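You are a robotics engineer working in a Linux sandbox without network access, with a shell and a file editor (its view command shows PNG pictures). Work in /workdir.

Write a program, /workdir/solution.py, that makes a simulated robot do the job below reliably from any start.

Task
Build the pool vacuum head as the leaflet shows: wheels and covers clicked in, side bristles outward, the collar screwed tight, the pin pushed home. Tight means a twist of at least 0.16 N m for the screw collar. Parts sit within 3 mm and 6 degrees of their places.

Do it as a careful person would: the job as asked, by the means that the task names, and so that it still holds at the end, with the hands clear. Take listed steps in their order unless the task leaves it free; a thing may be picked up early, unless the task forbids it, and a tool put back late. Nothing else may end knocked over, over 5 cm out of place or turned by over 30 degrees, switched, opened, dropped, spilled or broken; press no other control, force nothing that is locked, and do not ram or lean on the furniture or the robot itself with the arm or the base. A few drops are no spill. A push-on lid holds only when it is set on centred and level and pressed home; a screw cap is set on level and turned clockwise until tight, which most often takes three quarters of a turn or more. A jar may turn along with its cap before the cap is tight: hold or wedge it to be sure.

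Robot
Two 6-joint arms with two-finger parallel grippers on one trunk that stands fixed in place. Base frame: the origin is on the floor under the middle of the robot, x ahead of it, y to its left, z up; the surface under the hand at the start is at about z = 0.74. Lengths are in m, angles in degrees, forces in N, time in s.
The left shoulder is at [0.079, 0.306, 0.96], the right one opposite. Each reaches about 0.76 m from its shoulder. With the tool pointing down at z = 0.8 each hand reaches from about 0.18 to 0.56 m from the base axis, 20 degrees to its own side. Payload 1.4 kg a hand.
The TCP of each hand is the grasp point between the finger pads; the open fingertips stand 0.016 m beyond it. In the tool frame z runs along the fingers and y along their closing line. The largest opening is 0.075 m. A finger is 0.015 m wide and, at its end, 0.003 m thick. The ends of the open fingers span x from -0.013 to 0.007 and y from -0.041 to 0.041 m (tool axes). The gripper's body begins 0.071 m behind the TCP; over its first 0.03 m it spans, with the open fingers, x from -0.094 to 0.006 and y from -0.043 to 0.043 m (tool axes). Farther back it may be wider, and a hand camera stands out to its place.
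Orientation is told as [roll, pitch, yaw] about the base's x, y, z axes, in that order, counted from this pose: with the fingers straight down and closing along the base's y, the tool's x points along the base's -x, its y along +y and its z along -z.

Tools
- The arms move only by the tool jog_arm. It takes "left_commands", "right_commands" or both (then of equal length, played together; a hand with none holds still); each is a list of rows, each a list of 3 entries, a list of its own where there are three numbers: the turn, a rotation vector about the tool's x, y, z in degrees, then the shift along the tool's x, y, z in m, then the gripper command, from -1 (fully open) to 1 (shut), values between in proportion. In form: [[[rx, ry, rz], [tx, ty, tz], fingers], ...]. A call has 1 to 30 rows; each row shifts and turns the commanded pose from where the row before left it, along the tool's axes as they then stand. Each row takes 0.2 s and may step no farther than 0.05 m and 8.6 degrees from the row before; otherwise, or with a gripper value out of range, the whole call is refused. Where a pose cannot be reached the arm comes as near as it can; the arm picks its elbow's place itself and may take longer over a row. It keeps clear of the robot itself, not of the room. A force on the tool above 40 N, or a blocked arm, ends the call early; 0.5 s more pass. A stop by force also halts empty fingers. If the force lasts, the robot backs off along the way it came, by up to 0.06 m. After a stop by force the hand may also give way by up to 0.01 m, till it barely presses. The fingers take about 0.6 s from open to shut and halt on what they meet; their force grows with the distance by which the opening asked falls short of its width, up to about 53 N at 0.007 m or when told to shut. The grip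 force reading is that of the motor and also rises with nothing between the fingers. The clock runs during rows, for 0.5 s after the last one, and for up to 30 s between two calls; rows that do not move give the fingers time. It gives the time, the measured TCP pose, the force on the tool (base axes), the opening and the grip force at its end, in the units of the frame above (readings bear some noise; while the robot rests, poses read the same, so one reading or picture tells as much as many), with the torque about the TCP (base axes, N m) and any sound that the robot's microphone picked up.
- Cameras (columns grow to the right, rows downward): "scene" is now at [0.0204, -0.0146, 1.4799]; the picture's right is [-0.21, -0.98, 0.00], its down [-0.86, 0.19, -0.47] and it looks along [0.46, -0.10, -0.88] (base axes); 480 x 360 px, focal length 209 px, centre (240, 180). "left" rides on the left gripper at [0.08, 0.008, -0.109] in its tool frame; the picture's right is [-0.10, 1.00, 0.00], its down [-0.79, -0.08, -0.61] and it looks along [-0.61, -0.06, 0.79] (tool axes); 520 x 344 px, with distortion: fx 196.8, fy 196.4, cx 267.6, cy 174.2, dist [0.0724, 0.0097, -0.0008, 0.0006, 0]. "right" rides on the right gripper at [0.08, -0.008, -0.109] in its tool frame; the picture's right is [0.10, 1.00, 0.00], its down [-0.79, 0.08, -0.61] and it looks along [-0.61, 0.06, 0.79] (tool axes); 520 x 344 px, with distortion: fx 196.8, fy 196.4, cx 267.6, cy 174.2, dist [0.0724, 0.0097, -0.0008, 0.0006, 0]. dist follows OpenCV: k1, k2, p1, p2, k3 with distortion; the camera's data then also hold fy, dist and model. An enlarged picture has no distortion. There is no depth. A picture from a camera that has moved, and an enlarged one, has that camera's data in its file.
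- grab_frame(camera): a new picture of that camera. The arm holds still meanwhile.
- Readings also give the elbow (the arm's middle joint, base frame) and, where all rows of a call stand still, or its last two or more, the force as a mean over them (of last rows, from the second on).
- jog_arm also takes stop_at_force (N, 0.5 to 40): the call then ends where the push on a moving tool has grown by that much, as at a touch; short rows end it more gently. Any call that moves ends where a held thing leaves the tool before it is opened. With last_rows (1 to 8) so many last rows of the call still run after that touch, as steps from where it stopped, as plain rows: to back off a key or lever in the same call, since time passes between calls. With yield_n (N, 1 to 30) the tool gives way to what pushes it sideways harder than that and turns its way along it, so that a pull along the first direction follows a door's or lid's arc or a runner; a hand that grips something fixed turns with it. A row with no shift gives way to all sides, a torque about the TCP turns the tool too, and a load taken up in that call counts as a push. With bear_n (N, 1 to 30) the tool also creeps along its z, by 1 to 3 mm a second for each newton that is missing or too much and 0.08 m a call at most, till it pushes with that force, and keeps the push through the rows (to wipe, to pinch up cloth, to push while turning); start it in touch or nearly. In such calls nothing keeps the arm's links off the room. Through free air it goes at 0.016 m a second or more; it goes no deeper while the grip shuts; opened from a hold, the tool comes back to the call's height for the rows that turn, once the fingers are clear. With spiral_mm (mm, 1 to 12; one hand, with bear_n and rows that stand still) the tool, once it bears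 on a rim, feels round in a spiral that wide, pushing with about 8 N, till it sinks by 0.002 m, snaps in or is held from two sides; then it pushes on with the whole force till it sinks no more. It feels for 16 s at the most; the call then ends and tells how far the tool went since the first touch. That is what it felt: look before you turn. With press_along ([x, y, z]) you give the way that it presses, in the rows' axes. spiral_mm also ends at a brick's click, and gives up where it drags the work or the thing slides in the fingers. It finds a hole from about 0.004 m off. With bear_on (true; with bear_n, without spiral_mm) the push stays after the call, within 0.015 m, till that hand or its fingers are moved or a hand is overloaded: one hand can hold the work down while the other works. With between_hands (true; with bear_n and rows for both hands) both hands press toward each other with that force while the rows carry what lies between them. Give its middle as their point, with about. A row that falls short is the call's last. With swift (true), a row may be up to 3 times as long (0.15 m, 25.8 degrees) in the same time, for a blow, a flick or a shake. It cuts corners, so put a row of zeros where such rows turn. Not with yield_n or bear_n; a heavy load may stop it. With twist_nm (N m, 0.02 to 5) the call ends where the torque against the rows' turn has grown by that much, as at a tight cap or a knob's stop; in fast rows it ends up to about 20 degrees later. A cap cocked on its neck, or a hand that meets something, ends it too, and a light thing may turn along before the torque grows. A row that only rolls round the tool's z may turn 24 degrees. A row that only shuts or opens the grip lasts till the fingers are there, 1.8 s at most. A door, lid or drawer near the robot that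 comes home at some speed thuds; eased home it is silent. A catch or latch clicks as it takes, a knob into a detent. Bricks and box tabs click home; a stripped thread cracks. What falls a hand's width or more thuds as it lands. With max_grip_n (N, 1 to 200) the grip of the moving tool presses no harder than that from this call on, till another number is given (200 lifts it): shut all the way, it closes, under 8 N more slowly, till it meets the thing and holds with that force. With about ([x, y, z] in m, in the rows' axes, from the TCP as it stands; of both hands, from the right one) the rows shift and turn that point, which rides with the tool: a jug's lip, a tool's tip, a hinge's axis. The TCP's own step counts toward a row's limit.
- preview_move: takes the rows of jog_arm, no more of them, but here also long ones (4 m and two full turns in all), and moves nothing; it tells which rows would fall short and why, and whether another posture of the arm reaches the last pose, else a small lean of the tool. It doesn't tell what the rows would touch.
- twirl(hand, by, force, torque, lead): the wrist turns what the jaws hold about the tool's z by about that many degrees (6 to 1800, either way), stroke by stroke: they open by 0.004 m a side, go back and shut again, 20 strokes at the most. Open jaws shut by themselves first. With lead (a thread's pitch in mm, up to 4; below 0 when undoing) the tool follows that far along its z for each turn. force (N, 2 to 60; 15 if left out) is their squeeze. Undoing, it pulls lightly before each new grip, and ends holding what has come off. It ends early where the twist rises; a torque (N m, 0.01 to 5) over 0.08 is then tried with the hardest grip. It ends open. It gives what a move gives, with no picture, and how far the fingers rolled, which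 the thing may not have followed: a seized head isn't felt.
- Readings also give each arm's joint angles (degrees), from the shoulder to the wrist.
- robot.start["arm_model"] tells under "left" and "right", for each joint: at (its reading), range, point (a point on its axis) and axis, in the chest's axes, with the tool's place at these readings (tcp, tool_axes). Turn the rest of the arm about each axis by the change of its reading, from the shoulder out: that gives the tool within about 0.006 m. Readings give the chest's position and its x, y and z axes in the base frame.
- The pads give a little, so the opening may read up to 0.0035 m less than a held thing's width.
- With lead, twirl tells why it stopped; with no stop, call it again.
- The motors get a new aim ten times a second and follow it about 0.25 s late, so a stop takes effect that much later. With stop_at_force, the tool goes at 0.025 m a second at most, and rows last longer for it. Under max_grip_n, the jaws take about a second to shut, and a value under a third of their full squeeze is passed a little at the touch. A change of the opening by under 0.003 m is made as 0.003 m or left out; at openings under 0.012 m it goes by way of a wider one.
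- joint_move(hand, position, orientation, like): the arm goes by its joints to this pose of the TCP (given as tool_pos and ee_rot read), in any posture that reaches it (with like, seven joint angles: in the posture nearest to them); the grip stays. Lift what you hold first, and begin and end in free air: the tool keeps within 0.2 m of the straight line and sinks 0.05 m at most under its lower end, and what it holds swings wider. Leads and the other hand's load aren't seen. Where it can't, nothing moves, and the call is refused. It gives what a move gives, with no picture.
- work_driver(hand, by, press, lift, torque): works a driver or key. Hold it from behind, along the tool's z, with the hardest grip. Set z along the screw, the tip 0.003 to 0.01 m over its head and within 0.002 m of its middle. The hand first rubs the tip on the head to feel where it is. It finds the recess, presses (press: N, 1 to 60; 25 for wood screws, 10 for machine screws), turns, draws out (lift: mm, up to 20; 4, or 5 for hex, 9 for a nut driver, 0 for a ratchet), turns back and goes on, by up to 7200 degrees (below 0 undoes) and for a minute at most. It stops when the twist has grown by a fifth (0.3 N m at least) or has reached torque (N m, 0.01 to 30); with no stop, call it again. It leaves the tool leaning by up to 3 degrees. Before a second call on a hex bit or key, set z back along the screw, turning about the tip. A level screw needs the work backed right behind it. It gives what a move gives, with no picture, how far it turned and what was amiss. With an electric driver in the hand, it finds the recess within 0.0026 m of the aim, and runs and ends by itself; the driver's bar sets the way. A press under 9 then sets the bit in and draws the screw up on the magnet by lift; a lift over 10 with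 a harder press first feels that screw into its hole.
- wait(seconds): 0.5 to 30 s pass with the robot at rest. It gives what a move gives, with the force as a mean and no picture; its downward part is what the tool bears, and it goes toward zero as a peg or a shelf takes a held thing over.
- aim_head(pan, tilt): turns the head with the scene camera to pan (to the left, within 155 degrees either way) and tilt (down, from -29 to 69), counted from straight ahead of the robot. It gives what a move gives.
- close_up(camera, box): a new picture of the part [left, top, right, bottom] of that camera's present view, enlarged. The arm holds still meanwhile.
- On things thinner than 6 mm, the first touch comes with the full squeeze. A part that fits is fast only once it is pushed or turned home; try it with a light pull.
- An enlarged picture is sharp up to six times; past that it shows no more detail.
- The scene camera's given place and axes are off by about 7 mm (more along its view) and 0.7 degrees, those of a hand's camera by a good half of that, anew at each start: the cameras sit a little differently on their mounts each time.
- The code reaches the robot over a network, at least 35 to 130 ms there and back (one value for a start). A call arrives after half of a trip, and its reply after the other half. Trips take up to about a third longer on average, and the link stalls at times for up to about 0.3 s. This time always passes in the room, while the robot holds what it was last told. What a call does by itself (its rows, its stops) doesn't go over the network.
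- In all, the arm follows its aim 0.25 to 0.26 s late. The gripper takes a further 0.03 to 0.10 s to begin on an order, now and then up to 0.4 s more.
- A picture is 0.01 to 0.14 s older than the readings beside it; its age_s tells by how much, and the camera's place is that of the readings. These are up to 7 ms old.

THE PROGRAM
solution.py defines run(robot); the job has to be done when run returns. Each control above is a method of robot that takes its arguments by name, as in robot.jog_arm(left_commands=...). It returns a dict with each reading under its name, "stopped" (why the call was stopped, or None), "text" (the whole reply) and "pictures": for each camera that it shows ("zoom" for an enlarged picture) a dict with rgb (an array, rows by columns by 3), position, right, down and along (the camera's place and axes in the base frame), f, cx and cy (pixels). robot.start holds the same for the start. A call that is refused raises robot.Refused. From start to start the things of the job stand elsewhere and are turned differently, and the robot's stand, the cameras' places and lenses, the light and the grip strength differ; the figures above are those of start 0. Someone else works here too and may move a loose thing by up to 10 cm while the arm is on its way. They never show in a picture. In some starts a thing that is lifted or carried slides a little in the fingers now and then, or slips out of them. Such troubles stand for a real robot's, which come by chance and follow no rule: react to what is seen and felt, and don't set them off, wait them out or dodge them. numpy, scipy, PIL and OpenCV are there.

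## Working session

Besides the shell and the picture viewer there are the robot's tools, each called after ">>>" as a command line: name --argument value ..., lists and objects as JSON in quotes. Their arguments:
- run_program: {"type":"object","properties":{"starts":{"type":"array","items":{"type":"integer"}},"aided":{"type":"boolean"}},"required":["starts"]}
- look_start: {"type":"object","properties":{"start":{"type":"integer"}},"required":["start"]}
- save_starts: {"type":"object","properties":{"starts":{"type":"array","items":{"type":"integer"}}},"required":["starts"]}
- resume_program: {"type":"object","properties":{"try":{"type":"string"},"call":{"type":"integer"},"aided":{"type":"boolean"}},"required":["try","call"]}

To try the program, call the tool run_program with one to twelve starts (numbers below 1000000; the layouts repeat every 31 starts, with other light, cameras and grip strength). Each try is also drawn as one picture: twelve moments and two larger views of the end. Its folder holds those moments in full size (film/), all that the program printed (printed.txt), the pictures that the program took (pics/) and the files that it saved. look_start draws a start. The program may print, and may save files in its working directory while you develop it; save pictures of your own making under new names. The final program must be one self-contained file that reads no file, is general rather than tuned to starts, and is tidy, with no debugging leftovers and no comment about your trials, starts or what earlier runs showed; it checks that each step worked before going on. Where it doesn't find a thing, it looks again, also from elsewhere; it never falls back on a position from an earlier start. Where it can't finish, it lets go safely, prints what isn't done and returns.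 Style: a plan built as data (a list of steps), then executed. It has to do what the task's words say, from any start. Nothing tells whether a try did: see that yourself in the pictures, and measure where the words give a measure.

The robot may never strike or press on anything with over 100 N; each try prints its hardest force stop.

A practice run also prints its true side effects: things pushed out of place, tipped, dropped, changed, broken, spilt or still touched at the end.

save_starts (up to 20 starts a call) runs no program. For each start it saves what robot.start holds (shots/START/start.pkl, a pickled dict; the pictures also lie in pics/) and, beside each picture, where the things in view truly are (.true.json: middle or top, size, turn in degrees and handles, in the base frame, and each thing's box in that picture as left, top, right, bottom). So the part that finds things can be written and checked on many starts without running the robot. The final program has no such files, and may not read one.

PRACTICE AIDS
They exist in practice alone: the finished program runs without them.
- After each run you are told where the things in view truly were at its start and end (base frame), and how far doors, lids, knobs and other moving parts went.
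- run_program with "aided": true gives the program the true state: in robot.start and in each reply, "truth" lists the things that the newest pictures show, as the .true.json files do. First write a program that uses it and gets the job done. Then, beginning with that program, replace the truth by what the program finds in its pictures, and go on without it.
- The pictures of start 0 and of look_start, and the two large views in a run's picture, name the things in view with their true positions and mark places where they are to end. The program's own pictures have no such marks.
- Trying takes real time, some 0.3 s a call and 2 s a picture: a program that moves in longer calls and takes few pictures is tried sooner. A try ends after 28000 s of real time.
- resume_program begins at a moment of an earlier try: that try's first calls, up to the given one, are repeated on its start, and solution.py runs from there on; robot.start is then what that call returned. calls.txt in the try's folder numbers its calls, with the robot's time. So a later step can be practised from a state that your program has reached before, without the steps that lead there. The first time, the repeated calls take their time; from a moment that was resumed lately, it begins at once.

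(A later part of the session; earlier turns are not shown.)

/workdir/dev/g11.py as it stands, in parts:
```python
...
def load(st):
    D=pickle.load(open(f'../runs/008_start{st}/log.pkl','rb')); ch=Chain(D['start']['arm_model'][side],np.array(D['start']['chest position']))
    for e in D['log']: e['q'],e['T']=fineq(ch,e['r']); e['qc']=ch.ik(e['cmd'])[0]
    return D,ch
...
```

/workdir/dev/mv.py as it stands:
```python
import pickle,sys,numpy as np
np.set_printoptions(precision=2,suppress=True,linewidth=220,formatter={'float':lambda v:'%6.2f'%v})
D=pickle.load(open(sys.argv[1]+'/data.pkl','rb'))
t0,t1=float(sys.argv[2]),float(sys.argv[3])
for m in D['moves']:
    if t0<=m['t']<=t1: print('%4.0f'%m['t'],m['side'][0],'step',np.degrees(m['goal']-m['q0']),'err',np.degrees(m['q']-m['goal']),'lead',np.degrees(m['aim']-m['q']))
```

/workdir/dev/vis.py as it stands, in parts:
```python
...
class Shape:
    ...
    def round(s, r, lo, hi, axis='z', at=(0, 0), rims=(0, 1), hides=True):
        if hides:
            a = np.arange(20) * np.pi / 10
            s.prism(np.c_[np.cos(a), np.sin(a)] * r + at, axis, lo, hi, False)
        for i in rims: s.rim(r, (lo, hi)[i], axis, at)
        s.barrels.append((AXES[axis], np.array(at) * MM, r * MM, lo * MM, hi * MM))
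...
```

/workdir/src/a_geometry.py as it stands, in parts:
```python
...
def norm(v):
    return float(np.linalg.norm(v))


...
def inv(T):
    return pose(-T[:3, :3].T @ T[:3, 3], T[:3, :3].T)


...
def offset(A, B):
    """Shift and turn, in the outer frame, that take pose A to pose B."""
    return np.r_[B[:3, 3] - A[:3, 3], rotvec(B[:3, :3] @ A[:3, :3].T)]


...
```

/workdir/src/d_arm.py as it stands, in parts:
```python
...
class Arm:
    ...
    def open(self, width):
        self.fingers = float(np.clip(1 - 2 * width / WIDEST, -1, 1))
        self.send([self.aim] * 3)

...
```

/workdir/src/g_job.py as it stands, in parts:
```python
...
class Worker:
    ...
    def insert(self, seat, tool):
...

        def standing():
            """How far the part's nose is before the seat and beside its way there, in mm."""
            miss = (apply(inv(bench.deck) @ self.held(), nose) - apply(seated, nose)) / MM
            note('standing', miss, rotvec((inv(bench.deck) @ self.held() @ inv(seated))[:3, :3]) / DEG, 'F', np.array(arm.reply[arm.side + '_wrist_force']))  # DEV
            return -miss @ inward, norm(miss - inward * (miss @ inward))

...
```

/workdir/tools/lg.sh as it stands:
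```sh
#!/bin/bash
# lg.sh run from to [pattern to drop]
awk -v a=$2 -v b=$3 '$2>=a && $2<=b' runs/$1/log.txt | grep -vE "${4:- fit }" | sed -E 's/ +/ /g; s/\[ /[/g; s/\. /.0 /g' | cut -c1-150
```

```bash
cd /workdir; tools/lg.sh 012_start49 340 425 " fit |held 0|deck 0" | cut -d' ' -f3- | sed 's/standing/S/; s/ F .*//' | paste - - ; python dev/mv.py runs/012_start49 395 425 | sed -E 's/ +/ /g'; tools/lg.sh 012_start40 345 510 " fit |held 0|deck 0" | cut -d' ' -f3- | sed 's/standing/S/; s/ F .*//' | paste - - 
```

```text
351 S [-2.6 2.3 31.6] [0.2 -0.1 -0.1]	351 align [0.0 7.2 0.0 5.9 0.9 0.1]
355 S [1.2 -3.7 32.3] [-0.9 -0.8 0.0 ]	355 align [0.0 7.2 0.0 1.2 1.0 0.1]
359 S [2.1 -2.7 32.6] [-0.6 -1.1 0.1]	359 align [0.0 7.4 0.0 0.8 0.3 0.1]
363 S [1.1 -0.9 32.5] [-0.3 -0.9 0.2]	363 align [0.0 7.6 0.0 1.4 0.5 0.2]
367 S [1.3 -1.4 32.7] [-0.4 -0.9 0.2]	367 align [0.0 7.7 0.0 0.9 0.5 0.2]
371 S [2.9 -3.8 33.1] [-1.0 -1.3 -0.0 ]	371 align [0.0 7.8 0.0 2.2 0.3 0.1]
375 S [0.4 0.1 32.8] [-0.2 -0.8 0.1]	375 align [0.0 8.0 0.0 2.7 0.5 0.1]
379 S [2.6 -3.2 33.3] [-0.9 -1.2 0.0 ]	379 align [0.0 8.1 0.0 1.3 0.4 0.0 ]
385 S [1.6 -1.6 27.6] [-0.3 -0.9 -0.0 ]	387 S [3.4 -4.3 36.6] [-1.4 -1.5 0.0 ]
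387 align [0.0 11.5 0.0 1.6 0.6 0.0 ]	391 S [1.8 -2.9 36.3] [-1.0 -1.1 0.0 ]
391 align [0.0 11.5 0.0 0.6 0.0 0.1]	394 S [-1.3 1.9 21.9] [0.5 -0.1 0.1]
396 S [1.9 -2.9 36.5] [-1.1 -1.1 0.0 ]	396 align [0.0 11.8 0.0 0.5 0.0 0.0 ]
399 S [-0.3 0.6 26.2] [-0.0 -0.4 0.0 ]	401 S [1.0 -1.4 32.3] [-0.5 -0.9 -0.0 ]
401 align [0.0 7.3 0.0 0.8 0.0 0.0 ]	405 S [0.8 -1.2 32.5] [-0.6 -0.8 -0.0 ]
405 align [0.0 7.6 0.0 1.2 0.0 0.0 ]	409 S [0.7 -1.0 32.6] [-0.5 -0.8 -0.0 ]
409 align [0.0 7.8 0.0 1.5 0.0 0.0 ]	413 S [1.5 -2.1 32.9] [-0.7 -1.0 -0.1]
413 align [0.0 7.9 0.0 0.1 0.0 0.1]	415 S [0.2 0.2 25.8] [0.0 -0.5 0.0 ]
417 S [2.5 -3.1 36.3] [-1.1 -1.3 0.0 ]	417 align [0.0 11.4 0.0 0.1 0.3 0.0 ]
420 S [0.2 0.5 25.1] [0.0 -0.5 -0.0 ]	422 Traceback (most recent call last):
 396 l step [ 0.00 -1.55 0.00 0.00 0.00 0.00] err [ 0.00 -0.17 -0.11 0.07 -0.00 0.06] lead [ -0.13 -2.15 -0.05 -0.02 -0.07 -0.12]
 399 l step [ 0.00 1.83 0.00 0.00 0.00 0.00] err [ 0.02 -0.53 -0.02 0.03 0.02 0.02] lead [ -0.15 1.98 -0.14 0.03 -0.09 -0.08]
 401 l step [ 0.00 -1.04 0.00 0.00 0.00 0.00] err [ -0.02 0.27 -0.03 0.04 0.03 -0.04] lead [ -0.11 -2.59 -0.13 0.01 -0.10 -0.01]
 403 l step [ 0.00 0.00 0.00 1.14 0.00 0.00] err [ 0.03 0.02 -0.02 0.16 0.02 0.02] lead [ -0.15 -0.46 -0.14 0.91 -0.10 -0.07]
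 405 l step [ 0.00 0.00 0.00 -1.46 0.00 0.00] err [ -0.02 -0.08 0.16 0.09 -0.02 -0.01] lead [ -0.11 -0.35 -0.32 -1.06 -0.05 -0.05]
 407 l step [ 0.00 0.00 0.00 1.06 0.00 0.00] err [ -0.02 -0.01 0.01 -0.11 -0.01 -0.03] lead [ -0.11 -0.42 -0.17 1.09 -0.06 -0.03]
 409 l step [ 0.00 0.00 0.00 -1.19 0.00 0.00] err [ -0.01 0.01 -0.03 0.25 0.00 0.00] lead [ -0.12 -0.45 -0.14 -1.27 -0.07 -0.06]
 411 l step [ 0.00 0.00 0.00 1.01 0.00 0.00] err [ -0.03 0.00 -0.03 -0.16 0.02 0.02] lead [ -0.09 -0.44 -0.14 1.16 -0.09 -0.07]
 413 l step [ 0.00 0.00 0.00 -1.14 0.00 0.00] err [ 0.02 -0.04 0.11 -0.02 0.02 -0.01] lead [ -0.15 -0.40 -0.27 -1.10 -0.09 -0.05]
 415 l step [ 0.00 1.39 0.00 0.00 0.00 0.00] err [ -0.05 -0.56 0.03 0.00 -0.08 -0.08] lead [ -0.07 2.00 -0.19 -0.02 0.01 0.03]
 417 l step [ 0.00 -1.09 0.00 0.00 0.00 0.00] err [ -0.05 -0.15 -0.07 0.03 -0.00 0.05] lead [ -0.07 -2.17 -0.09 -0.06 -0.07 -0.11]
 420 l step [ 0.00 1.78 0.00 0.00 0.00 0.00] err [ 0.06 -0.37 -0.09 0.12 -0.01 0.00] lead [ -0.19 1.82 -0.07 -0.13 -0.07 -0.06]
 422 l step [ 0.00 -1.18 0.00 0.00 0.00 0.00] err [ -0.01 -0.47 -0.10 0.06 0.07 0.07] lead [ -0.11 -1.86 -0.06 -0.09 -0.14 -0.12]
346 place True [333.5 -100.9 786.1] q [53.8 61.1 55.0 59.4 100.4 56.1]	358 S [0.1 -1.1 33.6] [-0.1 -1.2 0.2]
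358 align [0.0 8.7 0.0 2.4 0.4 0.3]	362 S [2.6 -4.4 33.7] [-0.7 -1.6 0.4]
362 align [0.0 8.7 0.0 1.6 0.3 0.5]	366 S [2.1 -3.5 33.6] [-0.5 -1.5 0.5]
366 align [0.0 8.6 0.0 0.5 0.1 0.7]	368 S [0.2 -1.0 27.8] [0.1 -1.1 0.4]
370 S [2.8 -4.5 39.1] [-1.0 -1.9 0.4]	370 align [0.0 14.5 0.0 0.2 0.1 0.5]
373 S [-1.5 1.2 23.3] [0.7 -0.7 0.2]	375 S [0.6 -1.5 32.2] [-0.1 -1.3 0.4]
375 align [0.0 7.2 0.0 1.4 0.2 0.5]	379 S [0.6 -1.5 32.3] [-0.1 -1.3 0.5]
379 align [0.0 7.4 0.0 1.4 0.1 0.6]	383 S [1.2 -1.6 32.4] [-0.1 -1.4 -0.3]
383 align [0.0 7.4 0.0 0.5 0.1 0.3]	385 S [-0.8 1.0 23.9] [0.6 -0.8 -0.4]
387 S [5.1 0.8 20.2] [-0.5 -0.4 0.4]	387 align [0.0 12.3 0.0 2.4 4.8 0.3]
391 S [2.2 -1.8 20.6] [-1.0 0.4 0.4]	391 align [0.0 12.6 0.0 2.3 0.9 0.4]
395 S [1.0 -1.8 20.7] [-1.1 0.7 0.4]	395 align [0.0 12.7 0.0 3.1 0.1 0.4]
399 S [1.1 -1.8 20.9] [-1.1 0.7 0.4]	399 align [0.0 12.8 0.0 3.1 0.0 0.4]
403 S [1.2 -1.8 20.9] [-1.1 0.6 0.4]	403 align [0.0 12.9 0.0 3.1 0.1 0.5]
407 S [1.2 -1.8 20.9] [-1.1 0.6 0.4]	407 align [0.0 12.9 0.0 3.1 0.2 0.4]
411 S [1.3 -1.8 21.0 ] [-1.1 0.6 0.4]	411 align [0.0 13.0 0.0 3.0 0.2 0.4]
415 S [1.6 -1.8 21.0 ] [-1.1 0.5 0.3]	415 align [0.0 13.1 0.0 2.8 0.4 0.3]
421 S [-1.0 1.5 10.1] [-0.2 1.2 0.2]	423 S [0.4 -0.4 14.2] [-0.6 0.9 0.3]
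423 align [0.0 5.6 0.0 1.8 0.3 0.3]	427 S [1.3 -1.4 14.1] [-0.8 0.7 0.3]
427 align [0.0 5.6 0.0 0.5 0.4 0.3]	429 S [-0.3 0.4 8.0 ] [-0.3 1.1 0.2]
431 S [2.4 -1.8 19.9] [-1.3 0.1 0.1]	431 align [0.0 11.9 0.0 1.7 0.9 0.0 ]
435 S [6.1 -1.8 19.1] [-1.2 -0.8 0.2]	435 align [0.0 11.1 0.0 0.9 3.8 0.1]
439 S [1.4 -1.6 19.5] [-1.7 0.3 -0.2]	439 align [0.0 11.5 0.0 2.1 0.1 0.3]
443 S [1.7 -1.8 19.7] [-1.8 0.2 -0.2]	443 align [0.0 11.6 0.0 1.8 0.2 0.2]
447 S [1.8 -1.8 19.7] [-1.8 0.2 -0.2]	447 align [0.0 11.6 0.0 1.7 0.3 0.3]
451 S [2.0 -1.8 20.0 ] [-1.9 0.1 -0.3]	451 align [0.0 12.0 0.0 1.7 0.4 0.4]
455 S [2.3 -1.8 20.1] [-2.0 0.1 -0.4]	455 align [0.0 12.1 0.0 1.5 0.6 0.4]
459 S [4.8 -1.8 20.0 ] [-1.8 -0.5 -0.3]	459 align [0.0 12.1 0.0 0.0 2.6 0.4]
465 S [2.2 1.4 10.4] [-0.9 0.2 -0.2]	467 S [2.6 0.9 12.0 ] [-1.1 0.1 -0.2]
467 align [0.0 3.4 0.0 0.3 2.5 0.3]	471 S [0.7 -1.0 12.1] [-1.6 0.6 -0.3]
471 align [0.0 3.4 0.0 0.1 0.2 0.4]	473 S [0.1 -0.3 8.2] [-1.4 0.7 -0.4]
475 S [1.1 -1.3 11.2] [-1.6 0.5 -0.3]	475 align [0.0 2.4 0.0 1.0 0.0 0.3]
479 S [0.7 1.2 11.7] [-1.9 0.3 -0.8]	479 align [0.0 3.0 0.0 1.1 0.8 1.0 ]
484 S [2.1 -1.3 11.9] [-2.4 -0.1 -0.4]	484 align [0.0 3.2 0.0 1.3 0.7 0.4]
487 S [-1.2 1.2 12.5] [-2.1 0.6 -0.5]	487 align [0.0 3.9 0.0 2.9 0.5 0.5]
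491 S [0.7 -1.3 12.5] [-2.5 0.2 -0.5]	491 align [0.0 3.7 0.0 0.4 0.4 0.6]
494 S [-0.6 -0.2 6.6] [-2.3 0.6 -0.5]	496 S [1.2 -1.0 1.8] [-0.3 -0.4 0.2]
499 HEARD snap	499 S [1.7 0.2 1.4] [0.2 0.3 0.5]
499 S [1.7 0.2 1.4] [0.2 0.3 0.5]	502 S [3.6 3.8 -1.9] [0.3 -0.5 0.3]
508 SEATED wheel 0.63 [-0.9 -0.1 1.3 -0.3 0.0 -0.5] ['snap']	508 STATE wheel3
508 choose [2.3 0.0 3.0 0.0 ] False	
```

```bash
cd /workdir; cat > dev/i5.py <<'E'
from lib2 import *
D=pickle.load(open(f'../runs/{sys.argv[1]}/data.pkl','rb'))['decks']; D0=D[0]['deck']; last=None; out=[]
for d in D:
    if d['reach']>.02: continue
    o=offset(D0,d['deck'])/U
    if last is None or np.abs(o-last)[:2].max()>2.5: out.append('%d%s %s'%(d['t'],d['side'][0],o[[0,1,2,5]].round(0))); last=o
print(' | '.join(out))
E
cd dev; python i5.py 012_start40; cd ..; tools/lg.sh 012_start40 528 1010 " fit |held 0|deck 0|align|trim|STATE|choose" | cut -d' ' -f3- | sed 's/standing/S/; s/ F / /; s/\[[^]]*\] \[\([^]]*\)\]$/\1/' | cut -c1-62| paste - - -
```

```text
280l [0. 0. 0. 0.] | 289l [ 3. -1.  1.  0.] | 305l [ 4. -4.  1. -0.] | 327l [ 1. -1. -1.  0.] | 332l [-3.  1. -5.  0.] | 354l [ 3. -3. -0.  0.] | 365l [ 2. -0. -1.  0.] | 395l [ 0. -3. -1. -0.] | 443l [ 2. -7. -2.  0.] | 483l [  2. -12.  -2.   1.] | 508l [ -3. -12.  -6.   1.] | 541l [  3. -12.  -3.   1.] | 550l [ 3. -9.  1.  1.] | 703r [  1. -12.  -1.   1.] | 708r [ -2. -21.  -1.   1.] | 786l [  3. -13.  -0.   1.] | 792l [  2. -10.   0.   1.] | 820l [-2. -9. -4.  1.] | 856r [  3. -15.  -2.   1.] | 858r [  1. -10.  -0.   1.] | 873r [  2. -13.  -3.   1.] | 879r [ -3. -16.  -9.   1.] | 970l [  0. -11.  -5.   1.] | 1009l [ -6. -10.  -3.   1.]
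529 place True [407.6 99.6 777.1] q [33.4 48.5 82.9 51.0 89.7 	543 S [1.0 2.0 13.7] 1.1 -0.9 -2.8	547 S [4.2 -3.4 13.4] 2.9 -1.0 -2.0 
551 S [4.6 -1.5 14.0 ] 0.1 0.1 -3.1	555 S [3.9 -2.5 13.7] 0.5 -0.4 -3.3	557 S [0.1 0.4 3.9] 3.0 -3.3 -1.2
559 S [4.6 -2.6 14.9] 0.8 -0.8 -1.5	562 S [0.1 0.5 3.9] 2.4 -1.3 -1.7	564 S [4.7 -2.5 15.2] -0.5 -0.5 -1.5
568 S [4.1 -3.8 14.7] -2.4 1.7 -1.9	572 S [4.5 -3.6 14.9] -0.2 0.1 -3.8	574 S [0.2 0.3 3.7] -0.4 -0.3 -2.7
576 S [4.3 -2.5 13.5] -2.4 1.7 -2.2	578 S [0.0 0.3 2.4] -0.3 0.6 -2.5	581 S [-0.9 0.6 -0.3] -0.5 -0.8 -3.1
583 S [0.6 1.1 0.6] 2.6 -2.0 -0.1	583 S [0.6 1.1 0.6] 2.6 -2.0 -0.1	586 S [0.2 1.1 0.0 ] -0.6 0.1 6.5
592 SEATED weight 0.68 	597 take weight left 0.0 at [428.2 564.8 750.5] w 0.0296 q [-3	604 grip 29.5 29.6 49.7
606 place True [336.2 -54.2 779.2] q [54.1 60.6 58.7 61.5 91.8	619 S [-1.1 2.8 12.1] -6.1 8.0 -2.7	623 S [1.4 -0.8 13.2] 1.1 -2.3 -2.1
627 S [1.8 -3.9 12.6] 1.0 -1.7 -2.3	631 S [2.7 -3.2 13.0 ] -1.3 2.2 -1.9	633 S [0.0 -0.7 3.9] -5.6 8.3 -2.7
635 S [2.2 -3.2 12.8] 1.4 -1.5 -2.5	638 S [-0.6 1.0 0.8] -1.3 3.5 -2.8	640 S [-0.1 -0.2 0.4] 2.9 -3.5 -2.1
643 S [-0.3 0.5 1.3] -1.0 0.3 0.9	643 S [-0.3 0.5 1.3] -1.0 0.3 0.9	646 S [-0.4 0.6 0.6] -4.1 6.4 7.9
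652 SEATED weight 0.66 	668 take cover right 0.8 at [453.7 -358.4 748.7] w 0.0368 q [-	678 grip 36.2 36.8 27.4
681 place True [334.9 -52.7 781.6] q [43.7 41.2 95.3 44.1 87.3	691 S [0.7 0.4 21.3] 0.4 1.9 -0.9	693 S [3.4 3.2 20.9] 0.8 0.7 -1.3
695 S [-0.5 -0.7 9.0 ] -1.5 -1.0 0.2	698 S [1.0 0.5 1.5] 2.2 2.8 0.1	700 S [0.8 2.4 -1.5] -0.5 0.6 17.0 
700 S [0.8 2.4 -1.5] -0.5 0.6 17.0 	702 HEARD snap	703 S [1.2 9.4 -4.0 ] -1.6 -0.1 27.9
708 SEATED cover 0.60 'snap'	714 take cover right 4.8 at [356.5 -332.1 748.7] w 0.0368 q [-	725 grip 36.2 36.8 27.7
727 place False [239.9 -62.0 762.6] q [54.7 33.5 115.5 33.2 89	769 take cover left 0.8 at [238.4 -65.8 746.9] w 0.0368 q [65.	776 grip 36.2 36.8 27.9
778 place True [408.6 97.8 780.5] q [33.5 49.5 80.3 53.8 89.4 	789 S [-0.2 -3.0 19.9] 1.9 -1.5 -0.4	793 S [3.3 -0.8 20.8] 0.1 0.6 -1.1
797 S [4.7 -2.9 20.5] 0.3 0.2 -0.7	801 S [3.2 -1.9 20.8] -1.1 0.9 -2.0 	805 S [4.2 -2.6 20.9] 1.4 -1.9 -0.1
807 S [-0.5 0.8 8.5] 0.8 -0.5 1.3	809 S [-0.6 -1.6 2.4] 0.5 -0.8 0.3	812 S [-0.1 -2.2 0.8] -0.4 0.4 15.7
812 S [-0.1 -2.2 0.8] -0.4 0.4 15.7	814 HEARD snap	815 S [0.3 -2.2 -0.1] 0.9 -0.4 28.0 
820 SEATED cover 0.80 'snap'	837 take brush right 1.4 at [251.1 -212.7 753.9] w 0.057 q [30	844 grip 56.5 57.0 47.7
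846 place True [371.8 -153.7 778.5] q [10.7 32.4 116.7 30.6 75	859 S [-3.0 -1.4 23.4] -1.6 -0.7 -1.2	863 S [3.9 1.0 24.3] -3.0 -0.4 -0.7
865 S [-0.5 0.3 13.4] -3.3 -0.8 -0.9	868 S [1.7 0.2 1.7] 2.1 1.4 -0.3	870 S [0.3 0.3 1.0 ] -2.3 0.7 17.4
870 S [0.3 0.3 1.0 ] -2.3 0.7 17.4	874 S [0.3 0.3 1.0 ] -1.9 0.1 27.3	879 SEATED brush 0.62 
891 take brush right 5.6 at [624.2 -258.0 753.3] w 0.057 q [1.	898 grip 56.7 57.0 49.4	900 place False [239.9 -93.1 763.5] q [38.2 16.5 145.8 -1.2 65
945 take brush left 1.2 at [239.8 -84.2 753.4] w 0.057 q [66.1	955 grip 56.7 57.0 47.9	957 place True [367.2 196.3 773.8] q [10.1 29.3 119.9 31.9 89.
974 S [2.5 0.3 26.9] 1.4 0.7 -1.4	977 S [6.7 -0.8 27.1] 0.7 0.8 -1.1	981 S [6.7 -1.4 27.1] -0.1 0.3 -0.4
984 S [2.5 -0.6 19.9] -6.2 0.6 2.1	986 S [5.2 -1.2 24.3] 0.7 -1.7 -0.7	990 S [3.2 -0.7 24.4] -1.7 -1.1 -0.4
994 S [3.9 -0.8 24.4] 0.4 -0.6 -1.0 	996 S [-0.4 -0.5 13.6] -1.6 -0.3 -0.4	999 S [-0.5 -2.2 4.3] -4.1 2.8 1.0 
1002 S [-0.2 -0.3 3.7] 0.1 -0.4 17.1	1002 S [-0.2 -0.3 3.7] 0.1 -0.4 17.1	1005 S [-1.2 1.1 -3.2] -1.3 1.1 26.9
1010 SEATED brush 0.67 		
```

```bash
cd /workdir; cat > dev/i6.py <<'E'
from lib2 import *
np.set_printoptions(precision=1)
for run in sys.argv[1:]:
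    F=pickle.load(open(f'../runs/{run}/data.pkl','rb'))['fits']; cur=[]
    for f in F+[dict(stage='end')]:
        if f['stage']=='held': cur.append(f)
        elif cur:
            d=np.array([norm((g['T']-g['cam'])[:3,3]) for g in cur])*1e3; y=np.array([(inv(g['tool'])@g['T'])[1,3] for g in cur])*1e3
            print(run[-2:],cur[0]['name'],cur[0]['n'],'y %.1f'%np.median(y),'d',' '.join('%.1f'%v for v in (d-np.median(d))[np.linspace(0,len(d)-1,min(len(d),14)).astype(int)]),'| %.0f q %.2f'%(np.median(d),np.median([g['q'] for g in cur]))); cur=[]
E
cd dev; python i6.py 012_start{31,33,40,49}; cd ..; ls runs/012_start40/ov | grep -E "held|seated" | awk -F_ '{k=$2 $3; if(k!=p) print; p=k}' | tr '\n' ' '
```

```text
31 wheel 33 y -0.6 d 1.7 0.8 0.3 0.2 0.1 -0.0 0.0 -0.1 -0.2 -0.2 -0.2 -0.1 0.1 -0.7 | 161 q 0.60
31 wheel 81 y -0.8 d 0.3 -0.3 | 161 q 0.52
31 wheel 86 y -0.1 d 1.5 0.2 -0.0 -0.1 -0.1 -0.1 -0.0 -0.0 0.0 0.0 0.0 0.0 0.2 0.1 | 157 q 0.66
33 wheel 34 y 0.3 d 3.5 1.0 0.2 0.2 0.4 0.2 0.0 -0.0 -0.4 -0.1 0.0 -0.1 -0.4 -0.6 | 151 q 0.53
40 wheel 33 y 0.2 d 1.1 0.7 0.0 -0.1 -0.2 -0.1 -0.1 -0.1 -0.0 0.1 0.0 -0.0 0.1 0.0 | 157 q 0.54
40 wheel 71 y 0.2 d 1.1 0.0 0.0 -0.0 -0.0 0.1 0.0 -0.3 0.2 0.1 -0.3 -0.1 -0.2 -0.6 | 158 q 0.55
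40 weight 163 y 0.4 d 2.2 1.3 0.9 -0.0 -0.4 -0.1 -0.3 -0.1 -0.4 0.0 0.0 -0.1 0.4 0.3 | 151 q 0.59
40 weight 201 y -0.2 d 2.0 1.4 1.0 -0.1 0.2 0.0 0.6 -0.2 -0.6 -0.9 -0.8 | 150 q 0.55
40 cover 227 y -0.1 d 1.2 0.1 -0.1 0.1 0.0 -0.1 -0.1 | 136 q 0.77
40 cover 245 y -0.0 d 0.2 -0.2 | 137 q 0.61
40 cover 250 y 0.0 d 1.2 0.1 -0.1 -0.1 -0.0 0.0 -0.0 -0.0 0.0 0.1 | 150 q 0.79
40 brush 274 y 0.0 d 0.1 0.0 0.0 0.0 -0.3 -0.4 -0.5 | 137 q 0.58
40 brush 292 y 0.0 d 0.6 -0.6 | 134 q 0.55
40 brush 297 y 0.0 d -0.8 -0.0 -0.0 0.0 0.2 -0.1 0.0 -0.0 0.1 0.2 0.0 -0.6 | 152 q 0.54
49 wheel 32 y 0.0 d 0.6 0.0 0.2 0.1 -0.0 0.1 -0.0 -0.1 -0.1 0.1 0.0 -0.3 -0.4 | 149 q 0.65
49 wheel 62 y 0.2 d 1.8 0.6 0.0 0.1 0.0 -0.0 -0.1 0.0 0.1 0.1 -0.1 -0.2 0.0 0.1 | 147 q 0.62
033_held_wheel.jpg 067_seated_wheel.jpg 071_held_wheel.jpg 159_seated_wheel.jpg 163_held_weight.jpg 197_seated_weight.jpg 201_held_weight.jpg 223_seated_weight.jpg 227_held_cover.jpg 241_seated_cover.jpg 245_held_cover.jpg 270_seated_cover.jpg 274_held_brush.jpg 288_seated_brush.jpg 292_held_brush.jpg 321_seated_brush.jpg 
```

```bash
cd /workdir; ls; wc -l src/*.py dev/*.py tools/*; cat src/a_geometry.py src/b_models.py
```

```text
dev
pics
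runs
shots
solution.py
src
start0
tmp
tools
   184 src/a_geometry.py
   270 src/b_models.py
   284 src/c_vision.py
   288 src/d_arm.py
   177 src/e_bench.py
   203 src/f_plan.py
   268 src/g_job.py
   109 dev/base.py
    20 dev/draw.py
    38 dev/f1.py
    23 dev/g1.py
    17 dev/g10.py
    22 dev/g11.py
    18 dev/g12.py
    29 dev/g13.py
    14 dev/g14.py
     8 dev/g15.py
    15 dev/g2.py
    16 dev/g3.py
    24 dev/g4.py
    20 dev/g5.py
    23 dev/g6.py
    30 dev/g7.py
    16 dev/g8.py
    18 dev/g9.py
    36 dev/geofit.py
    34 dev/geofit2.py
    27 dev/h1.py
    25 dev/h10.py
    20 dev/h11.py
     7 dev/h12.py
    18 dev/h13.py
    11 dev/h2.py
    14 dev/h3.py
     9 dev/h4.py
     5 dev/h5.py
     7 dev/h6.py
    27 dev/h7.py
    20 dev/h8.py
    16 dev/h9.py
    54 dev/hooks.py
    35 dev/i1.py
    16 dev/i2.py
    20 dev/i3.py
    38 dev/i4.py
     7 dev/i5.py
     9 dev/i6.py
    12 dev/lib.py
    27 dev/lib2.py
    13 dev/main1.py
     6 dev/mv.py
    41 dev/parts.py
    22 dev/probe1.py
    37 dev/shapes.py
     6 dev/v1.py
     9 dev/v2.py
    12 dev/v3.py
     9 dev/v4.py
   165 dev/vis.py
    28 dev/x1.py
    18 dev/x2.py
    49 dev/x3.py
    45 dev/x4.py
    35 dev/x5.py
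     5 dev/x6.py
    11 tools/build.py
     3 tools/lg.sh
    10 tools/mont.py
  3152 total
from dataclasses import dataclass, replace
from functools import lru_cache

import cv2
import numpy as np
from scipy.optimize import least_squares
from scipy.spatial import ConvexHull
from scipy.spatial.transform import Rotation

MM = 1e-3
DEG = np.pi / 180
TABLE = 0.74
UP = np.array([0.0, 0.0, 1.0])
DOWN = np.diag([-1.0, 1.0, -1.0])


# ---------------------------------------------------------------- geometry

def rot(v):
    """The rotation matrix of a rotation vector."""
    a = np.sqrt(v[0] ** 2 + v[1] ** 2 + v[2] ** 2) + 1e-12
    K = np.array([[0, -v[2], v[1]], [v[2], 0, -v[0]], [-v[1], v[0], 0]]) / a
    return np.eye(3) + np.sin(a) * K + (1 - np.cos(a)) * K @ K


def rx(a):
    return rot((a, 0, 0))


def ry(a):
    return rot((0, a, 0))


def rz(a):
    return rot((0, 0, a))


def rotvec(R):
    return Rotation.from_matrix(R).as_rotvec()


def angle(R):
    return np.arccos(np.clip((np.trace(R) - 1) / 2, -1, 1))


def turn_onto(a, b):
    """The least rotation that takes direction a to direction b."""
    v = np.cross(a, b)
    return rot(unit(v) * np.arctan2(norm(v), np.dot(a, b)))


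def norm(v):
    return float(np.linalg.norm(v))


def unit(v):
    return np.asarray(v) / (norm(v) + 1e-12)


def pose(p=(0, 0, 0), R=None):
    T = np.eye(4)
    T[:3, 3] = p
    if R is not None:
        T[:3, :3] = R
    return T


def inv(T):
    return pose(-T[:3, :3].T @ T[:3, 3], T[:3, :3].T)


def shifted(T, d):
    return pose(T[:3, 3] + d, T[:3, :3])


def turned(T, R):
    """The pose T turned about its own origin by R, given in the outer frame."""
    return pose(T[:3, 3], R @ T[:3, :3])


def apply(T, P):
    return P @ T[:3, :3].T + T[:3, 3]


def offset(A, B):
    """Shift and turn, in the outer frame, that take pose A to pose B."""
    return np.r_[B[:3, 3] - A[:3, 3], rotvec(B[:3, :3] @ A[:3, :3].T)]


def moved(T, x):
    return pose(T[:3, 3] + x[:3], rot(x[3:]) @ T[:3, :3])


def circle(n, start=0.0):
    a = (np.arange(n) + start) * 2 * np.pi / n
    return np.c_[np.cos(a), np.sin(a)]


def grid(*axes):
    return np.stack(np.meshgrid(*axes, indexing='ij'), -1).reshape(-1, len(axes))


AXES = {'z': np.eye(3), 'x': np.eye(3)[[2, 0, 1]], 'y': np.eye(3)[[1, 2, 0]]}


class Shape:
    """Convex solids, which hide what is behind them, and the edges that a picture shows. Built in mm."""

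    def __init__(self):
        self.corners, self.planes, self.lines, self.rims, self.barrels = [], [], [], [], []

    def solid(self, points):
        points = np.array(points, float) * MM
        planes = ConvexHull(points).equations
        self.corners.append(points)
        self.planes.append(planes[np.unique(planes.round(6), axis=0, return_index=True)[1]].astype(np.float32))

    def path(self, points):
        points = np.array(points, float) * MM
        self.lines += zip(points, points[1:])

    def loop(self, points):
        self.path([*points, points[0]])

    def prism(self, outline, axis, lo, hi, edges=True):
        a, b = (np.array([[u, v, w] for u, v in outline], float) @ AXES[axis].T for w in (lo, hi))
        self.solid(np.r_[a, b])
        if edges:
            self.loop(a)
            self.loop(b)
            self.lines += zip(a * MM, b * MM)

    def box(self, x, y, z, edges=True):
        self.prism([(x[0], y[0]), (x[1], y[0]), (x[1], y[1]), (x[0], y[1])], 'z', *z, edges)

    def rim(self, r, height, axis='z', at=(0, 0)):
        self.rims.append((AXES[axis], np.array([*at, height]) * MM, r * MM))

    def drum(self, r, lo, hi, axis='z', at=(0, 0), rims=(0, 1), bore=0):
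        """A cylinder, or a tube where a bore is given."""
        ring = circle(16)
        if bore:
            for a, b in zip(ring, np.roll(ring, 1, 0)):
                self.prism(np.array([a * r, b * r, b * bore * 1.02, a * bore * 1.02]) + at, axis, lo, hi, False)
        else:
            self.prism(ring * r + at, axis, lo, hi, False)
        for i in rims:
            self.rim(r, (lo, hi)[i], axis, at)
        self.barrels.append((AXES[axis], np.array(at) * MM, r * MM, lo * MM, hi * MM))

    def samples(self, eye, gap):
        """Points on the edges and on the outlines of round sides as seen from eye, and their tangents."""
        lines, points, tangents = list(self.lines), [], []
        for A, at, r, lo, hi in self.barrels:
            e = (eye @ A)[:2] - at
            for side in (-1, 1):
                a = np.arctan2(e[1], e[0]) + side * np.arccos(r / max(norm(e), r * 1.001))
                c = at + r * np.array([np.cos(a), np.sin(a)])
                lines.append((A @ [*c, lo], A @ [*c, hi]))
        a, b = np.array(lines).transpose(1, 0, 2)
        length = np.linalg.norm(b - a, axis=1)
        n = np.floor(length / gap + 0.37).astype(int)
        i = np.repeat(np.arange(len(n)), n)
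        t = (np.arange(n.sum()) - np.repeat(np.cumsum(n) - n, n) + 0.5) / n[i]
        points.append(a[i] + t[:, None] * (b - a)[i])
        tangents.append((b - a)[i] / length[i, None])
        for A, centre, r in self.rims:
            c = circle(max(6, int(2 * np.pi * r / gap)), 0.3)
            points.append((centre + r * c @ np.eye(3)[:2]) @ A.T)
            tangents.append(c @ [[0, 1, 0], [-1, 0, 0]] @ A.T)
        return np.vstack(points), np.vstack(tangents)

    def hides(self, P, eye, grow=-0.12 * MM):
        """Which of the points P a solid, grown by so much, hides from eye."""
        if not len(P) or not self.planes:
            return np.zeros(len(P), bool)
        E = np.vstack(self.planes) - np.float32([0, 0, 0, grow])
        first = np.cumsum([0] + [len(e) for e in self.planes[:-1]])
        a = E[:, :3] @ P.T.astype(np.float32) + E[:, 3:]
        b = (E[:, :3] @ eye.astype(np.float32) + E[:, 3])[:, None]
        t = a / np.where(a == b, np.float32(1e-9), a - b)
        enter = np.maximum.reduceat(np.where(a > 0, np.where(b > 0, 9, t), 0), first)
        leave = np.minimum.reduceat(np.where(b > 0, t, 1), first)
        return (enter < leave).any(0)


# ---------------------------------------------------------------- the things, in mm

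PLATE = 16 * MM
SIGNS = (-1, 1)
CORNERS = [(1, 1), (1, -1), (-1, 1), (-1, -1)]


def oblong(x, y, half_x, half_y, z):
    return [(x + a * half_x, y + b * half_y, z) for a, b in ((-1, -1), (1, -1), (1, 1), (-1, 1))]


def wall(shape, axis, inner, side, span, thick, high, bevel):
    """A wall along an axis, from `inner` outward to that side, with a lead-in on its inner top edge."""
    outer = inner + side * thick
    section = [(inner, 0), (outer, 0), (outer, high), (inner + side * bevel, high), (inner, high - 1.5 * bevel)]
    shape.prism(section if axis == 'x' else [(v, u) for u, v in section], axis, *span)


def plate_shape():
    s = Shape()
    s.loop(oblong(0, 0, 75, 180, 0))
    s.box((-75, 75), (-180, 180), (-5.6, 0), False)
    for a, b in CORNERS:
        s.loop(oblong(36 * a, 134 * b, 21.5, 8.5, 0))
    return s


def deck_shape():
    s = plate_shape()
    s.loop(oblong(0, 0, 75, 180, -5.6))
    for a, b in CORNERS:
        x, slot, frame = 36 * a, 134 * b, 77 * b
        for c in SIGNS:
            wall(s, 'x', slot + 17.2 * c, c, (x - 8.05, x + 8.05), 4.25, 10.6, 1.6)
            for d in SIGNS:
                wall(s, 'y', x + 3.8 * d, d, (slot + 8.9 * c, slot + 17.4 * c), 4.25, 10.6, 1.6)
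            wall(s, 'x', frame + 27.4 * c, c, (x - 18.7, x + 18.7), 3.3, 5, 1.3)
            wall(s, 'y', x + 15.4 * c, c, (frame - 27.4, frame + 27.4), 3.3, 5, 1.3)
    for c in SIGNS:
        s.box((-22, 22), (169 * c - 1.95, 169 * c + 1.95), (0, 17.2))
        s.box((54 + 11.67 * c, 54 + 14.17 * c), (-12.3, 12.3), (0, 15.6))
        s.rim(4.4, 5.9 * c, 'y', (34.2, 54))
    s.box((43.2, 64.8), (-5.9, 5.9), (0, 43.85))
    s.box((48.4, 59.6), (18.7, 22.25), (0, 39.65))
    s.drum(21.85, 0, 16, rims=(0,))
    s.drum(22.1, 16, 29.7, rims=(1,))
    s.drum(21.85, 29.7, 32.6, rims=(1,))
    s.drum(16.45, 32.6, 45.5)
    s.prism(circle(16) * 15.3, 'z', 45.5, 47.1, False)
    s.rim(15.3, 47.1)
    s.rim(13.3, 47.1)
    return s


def wheel_shape():
    s = Shape()
    s.drum(20, -5.85, 5.85, 'y')
    s.prism(circle(16) * 18.8, 'y', -7.06, 7.06, False)
    s.drum(3.5, -17.4, 17.4, 'y')
    for c in SIGNS:
        s.rim(15.9, 7.06 * c, 'y')
        s.rim(18.8, 7.06 * c, 'y')
    return s


def block_shape(x, y, z):
    s = Shape()
    s.box((-x, x), (-y, y), (-z, z))
    return s


def weight_shape():
    s = block_shape(14.8, 26.8, 8.45)
    for c in SIGNS:
        s.path([(4.8 * c, -10, 8.45), (4.8 * c, 10, 8.45)])
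    return s


def brush_shape():
    s = block_shape(28.5, 8.33, 11.84)
    s.box((-25.55, 25.55), (8.33, 21.2), (-8.5, 1.5))
    return s


def ring_shape():
    s = Shape()
    s.drum(21.5, -1.8, 1.8, bore=16.93)
    for c in SIGNS:
        s.rim(16.93, 1.8 * c)
    return s


def swivel_shape():
    s = Shape()
    s.drum(21.3, -29, -27)
    s.drum(19.2, -27, 27, rims=(0,))
    s.prism(circle(16) * 18.3, 'z', 27, 29, False)
    s.rim(18.3, 29)
    s.rim(15.9, 29)
    return s


def collar_shape():
    s = Shape()
    s.drum(27.5, -11.9, 11.9)
    s.rim(19.9, 11.9)
    return s


def fork_shape():
    s = Shape()
    s.drum(14, -8.5, 62)
    s.rim(11.3, 62)
    s.box((-10.8, 10.8), (-12.3, 12.3), (-16.7, -8.5))
    for c in SIGNS:
        s.box((-10.8, 10.8), (6.5 * c, 12.3 * c), (-62, -16.7))
        s.rim(4.35, 12.3 * c, 'y', (-27.7, 0))
    return s


def pin_shape():
    s = block_shape(7.6, 9.5, 7.6)
    s.drum(3.9, 9.5, 38, 'y', rims=(0,))
    s.rim(2.4, 39.5, 'y')
    return s


def stand_shape():
    s = Shape()
    s.box((-27, 27), (-27, 27), (0, 3))
    s.box((-30, 30), (-9, 9), (3, 14))
    return s


def tray_shape():
    s = Shape()
    s.box((-135, 135), (-26, 26), (0, 3))
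    for x in (-100, -33, 33, 100):
        s.box((x - 19, x + 19), (-11, 11), (3, 9))
    return s


def finger_shape(opening):
    """The fingers in the tool frame: their solids, and their outline as the hand's camera sees it."""
    s = Shape()
    knuckle = [(8.2, 0, -12.3), (8.2, 7.4, -12.3), (-29, 0, -12.3), (-29, 4, -12.3)]
    for c in SIGNS:
        def placed(points):
            return [(x, c * (opening / MM / 2 + thick), z) for x, thick, z in points]
        s.solid(placed([(7, 0, 16), (7.8, 2.6, 15.7), (-3.5, 0, 16), (-3.5, 2.6, 15.7), *knuckle]))
        s.solid(placed([(8.5, 22, -47.6), (8.5, 1, -66), (8.5, 22, -66), (-60, 2, -47), (-60, 12, -66), *knuckle]))
        s.path(placed([(-45.4, 2.1, -30), (-16.1, 0.1, 1.7), (-3.45, 0.1, 15.9), (7, 0.1, 16), (7.8, 2.58, 15.7),
                       (8.2, 7.42, -12.3), (8.5, 22, -47.6)]))
    return s


def hand_shape(opening):
    s = finger_shape(opening)
    s.box((-94, 8), (-47, 47), (-135, -66), False)
    return s


def spins(axis, degrees):
    return [rot(np.eye(3)['xyz'.index(axis)] * a * DEG) for a in degrees]


def seat(x, y, z, yaw=0):
    return pose(np.array([x, y, z]) * MM, rz(yaw * DEG))


@dataclass
class Pinch:
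    """A way to hold a part: the fingertips' place and the tool's axes in the part's frame."""
    tool: np.ndarray
    width: float
    cost: float
    fits: bool


def pinches(at, width, headings, leans=range(-30, 51, 10), cost=0.0, fits=True, frame=np.eye(3)):
    """Holds from above at that point, closing along the y of each heading; `fits` if they serve at the seat."""
    return [Pinch(pose(np.array(at) * MM, frame @ rz(h * DEG) @ ry(-a * DEG) @ DOWN) @ pose(-FINGERTIPS),
                  width * MM, cost, fits) for h in headings for a in leans]


@dataclass(eq=False)
class Kind:
    name: str
    shape: Shape
    tone: str
    period: int                                         # yaw after which it looks the same; 0 if round
    plain: float                                        # the rating at which a picture plainly shows it
    pinches: list = ()
    seats: list = ()                                    # its places in the deck's frame
    gates: tuple = ()                                   # mm before the seat at which it must be lined up
    push: float = 0                                     # N that take it home
    squeeze: float = 50
    same: list = (np.eye(3),)                           # turns that leave it as it is
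    either: list = None                                 # those of them that the hand may have at the seat
    rests: list = (np.eye(3),)                          # the ways it can lie
    inward: tuple = (0, 0, -1)
    steady: int = 1                                     # how many of them it may be set down in
    floor: float = 0.0                                  # the height of what it lies on at first
    short: float = 0                                    # mm before the seat at which it is let go
    weight: float = 0.2
    aim: float = 1.5                                    # mm by which the fingers may miss their place on it
    zoom: float = 2.2

    @property
    def nose(self):
        """How far, in mm, its leading end is from its origin."""
        return (np.vstack(self.shape.corners) @ self.inward).max() / MM

    def top(self, T):
        return apply(T, np.vstack(self.shape.corners))[:, 2].max()

    def lying(self, R, x, y, floor=None):
        floor = self.floor if floor is None else floor
        return pose((x, y, TABLE + floor - (np.vstack(self.shape.corners) @ R[2]).min()), R)

    def settled(self, T):
        """The pose T, tilted to the nearest of the ways to lie."""
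        up = T[2, :3]
        rests = [S @ R[2] for R in self.rests for S in self.same]
        return turned(T, turn_onto(T[:3, :3] @ max(rests, key=lambda rest: rest @ up), UP))

    def like(self, T, other):
        """Of the poses that look the same as T, the one turned most like the other."""
        twins = HALF if self.period == 180 and len(self.same) == 1 else self.same
        return pose(T[:3, 3], min((T[:3, :3] @ S for S in twins), key=lambda R: angle(R.T @ other[:3, :3])))

    def guesses(self, x, y, step=15):
        return [self.lying(rz(a * DEG) @ R, x, y) for i, R in enumerate(self.rests)
                for a in range(0, 360 if i else max(1, self.period), step)]


FINGERTIPS = np.array([1.5, 0, 11]) * MM
ROUND, HALF = spins('z', range(0, 360, 15)), spins('z', (0, 180))

DECK = Kind('deck', deck_shape(), 'blue', 360, 1.3, floor=PLATE - 5.6 * MM)
DECK_PLATE = plate_shape()
TRAY = Kind('tray', tray_shape(), 'card', 180, 1.3)
STAND = Kind('stand', stand_shape(), 'card', 180, 1.1)
WHEEL = Kind('wheel', wheel_shape(), 'white', 180, 0.95,
             pinches((0, 0, 15), 14.1, [0]) + pinches((0, 0, 0), 40, [90], range(-90, 91, 10), 1, False),
             [seat(36 * a, 134 * b, 4.3) for a, b in CORNERS], gates=(26.5, 10), push=25,
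             same=[S @ H for S in spins('y', range(0, 360, 15)) for H in HALF], either=HALF,
             rests=[np.eye(3), rx(56 * DEG)])
WEIGHT = Kind('weight', weight_shape(), 'grey', 180, 1.35,
              pinches((0, 0, 5.5), 29.6, [90]) + pinches((0, 0, 5.5), 53.6, [0], cost=1),
              [seat(36 * a, 77 * b, 8.45) for a, b in CORNERS], gates=(5,), push=6, weight=2.2, same=HALF)
COVER = Kind('cover', block_shape(18.4, 30.5, 7.5), 'yellow', 180, 1.5,
             pinches((0, 0, 3.5), 36.8, [90]) + pinches((0, 0, 3.5), 61, [0], cost=1.5),
             [seat(36 * a, 77 * b, 12.5) for a, b in CORNERS], gates=(12,), push=25, squeeze=30, same=HALF)
BRUSH = Kind('brush', brush_shape(), 'dark', 360, 1.45,
             pinches((0, 0, 4), 57, [90, 270]) + pinches((0, 0, 9.5), 16.7, [0, 180], cost=0.7),
             [seat(0, 169, 11.84), seat(0, -169, 11.84, 180)], gates=(17.2,), push=25)
RING = Kind('ring', ring_shape(), 'red', 0, 1.4, pinches((0, 0, 2.5), 43, [0], range(-10, 21, 10)),
            [seat(0, 0, 34.4)], gates=(14.5,), squeeze=10, same=ROUND, short=3.5, aim=0.8, floor=14 * MM)
SWIVEL = Kind('swivel', swivel_shape(), 'white', 0, 0.95, pinches((0, 0, 12), 38.4, [0]),
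              [seat(0, 0, 65.2)], gates=(11,), push=6, squeeze=30, same=ROUND)
COLLAR = Kind('collar', collar_shape(), 'dark', 0, 1.45, pinches((0, 0, 2), 55, [0], [0]),
              [seat(0, 0, 29.3)], gates=(77, 56, 12), push=6, squeeze=30, same=ROUND)
FORK = Kind('fork', fork_shape(), 'white', 180, 0.85, pinches((0, 0, 30), 28, range(0, 360, 15)),
            [seat(54, 0, 62)], gates=(44,), push=8, zoom=1.7)
PIN = Kind('pin', pin_shape(), 'orange', 360, 1.4, pinches((0, -2, 2), 15.2, [90, 270], range(-50, 51, 10)),
           [seat(54, -21.8, 34.2)], gates=(30,), push=20, inward=(0, 1, 0))
PARTS = [WHEEL, WEIGHT, COVER, BRUSH, RING, SWIVEL, COLLAR, FORK, PIN]
```

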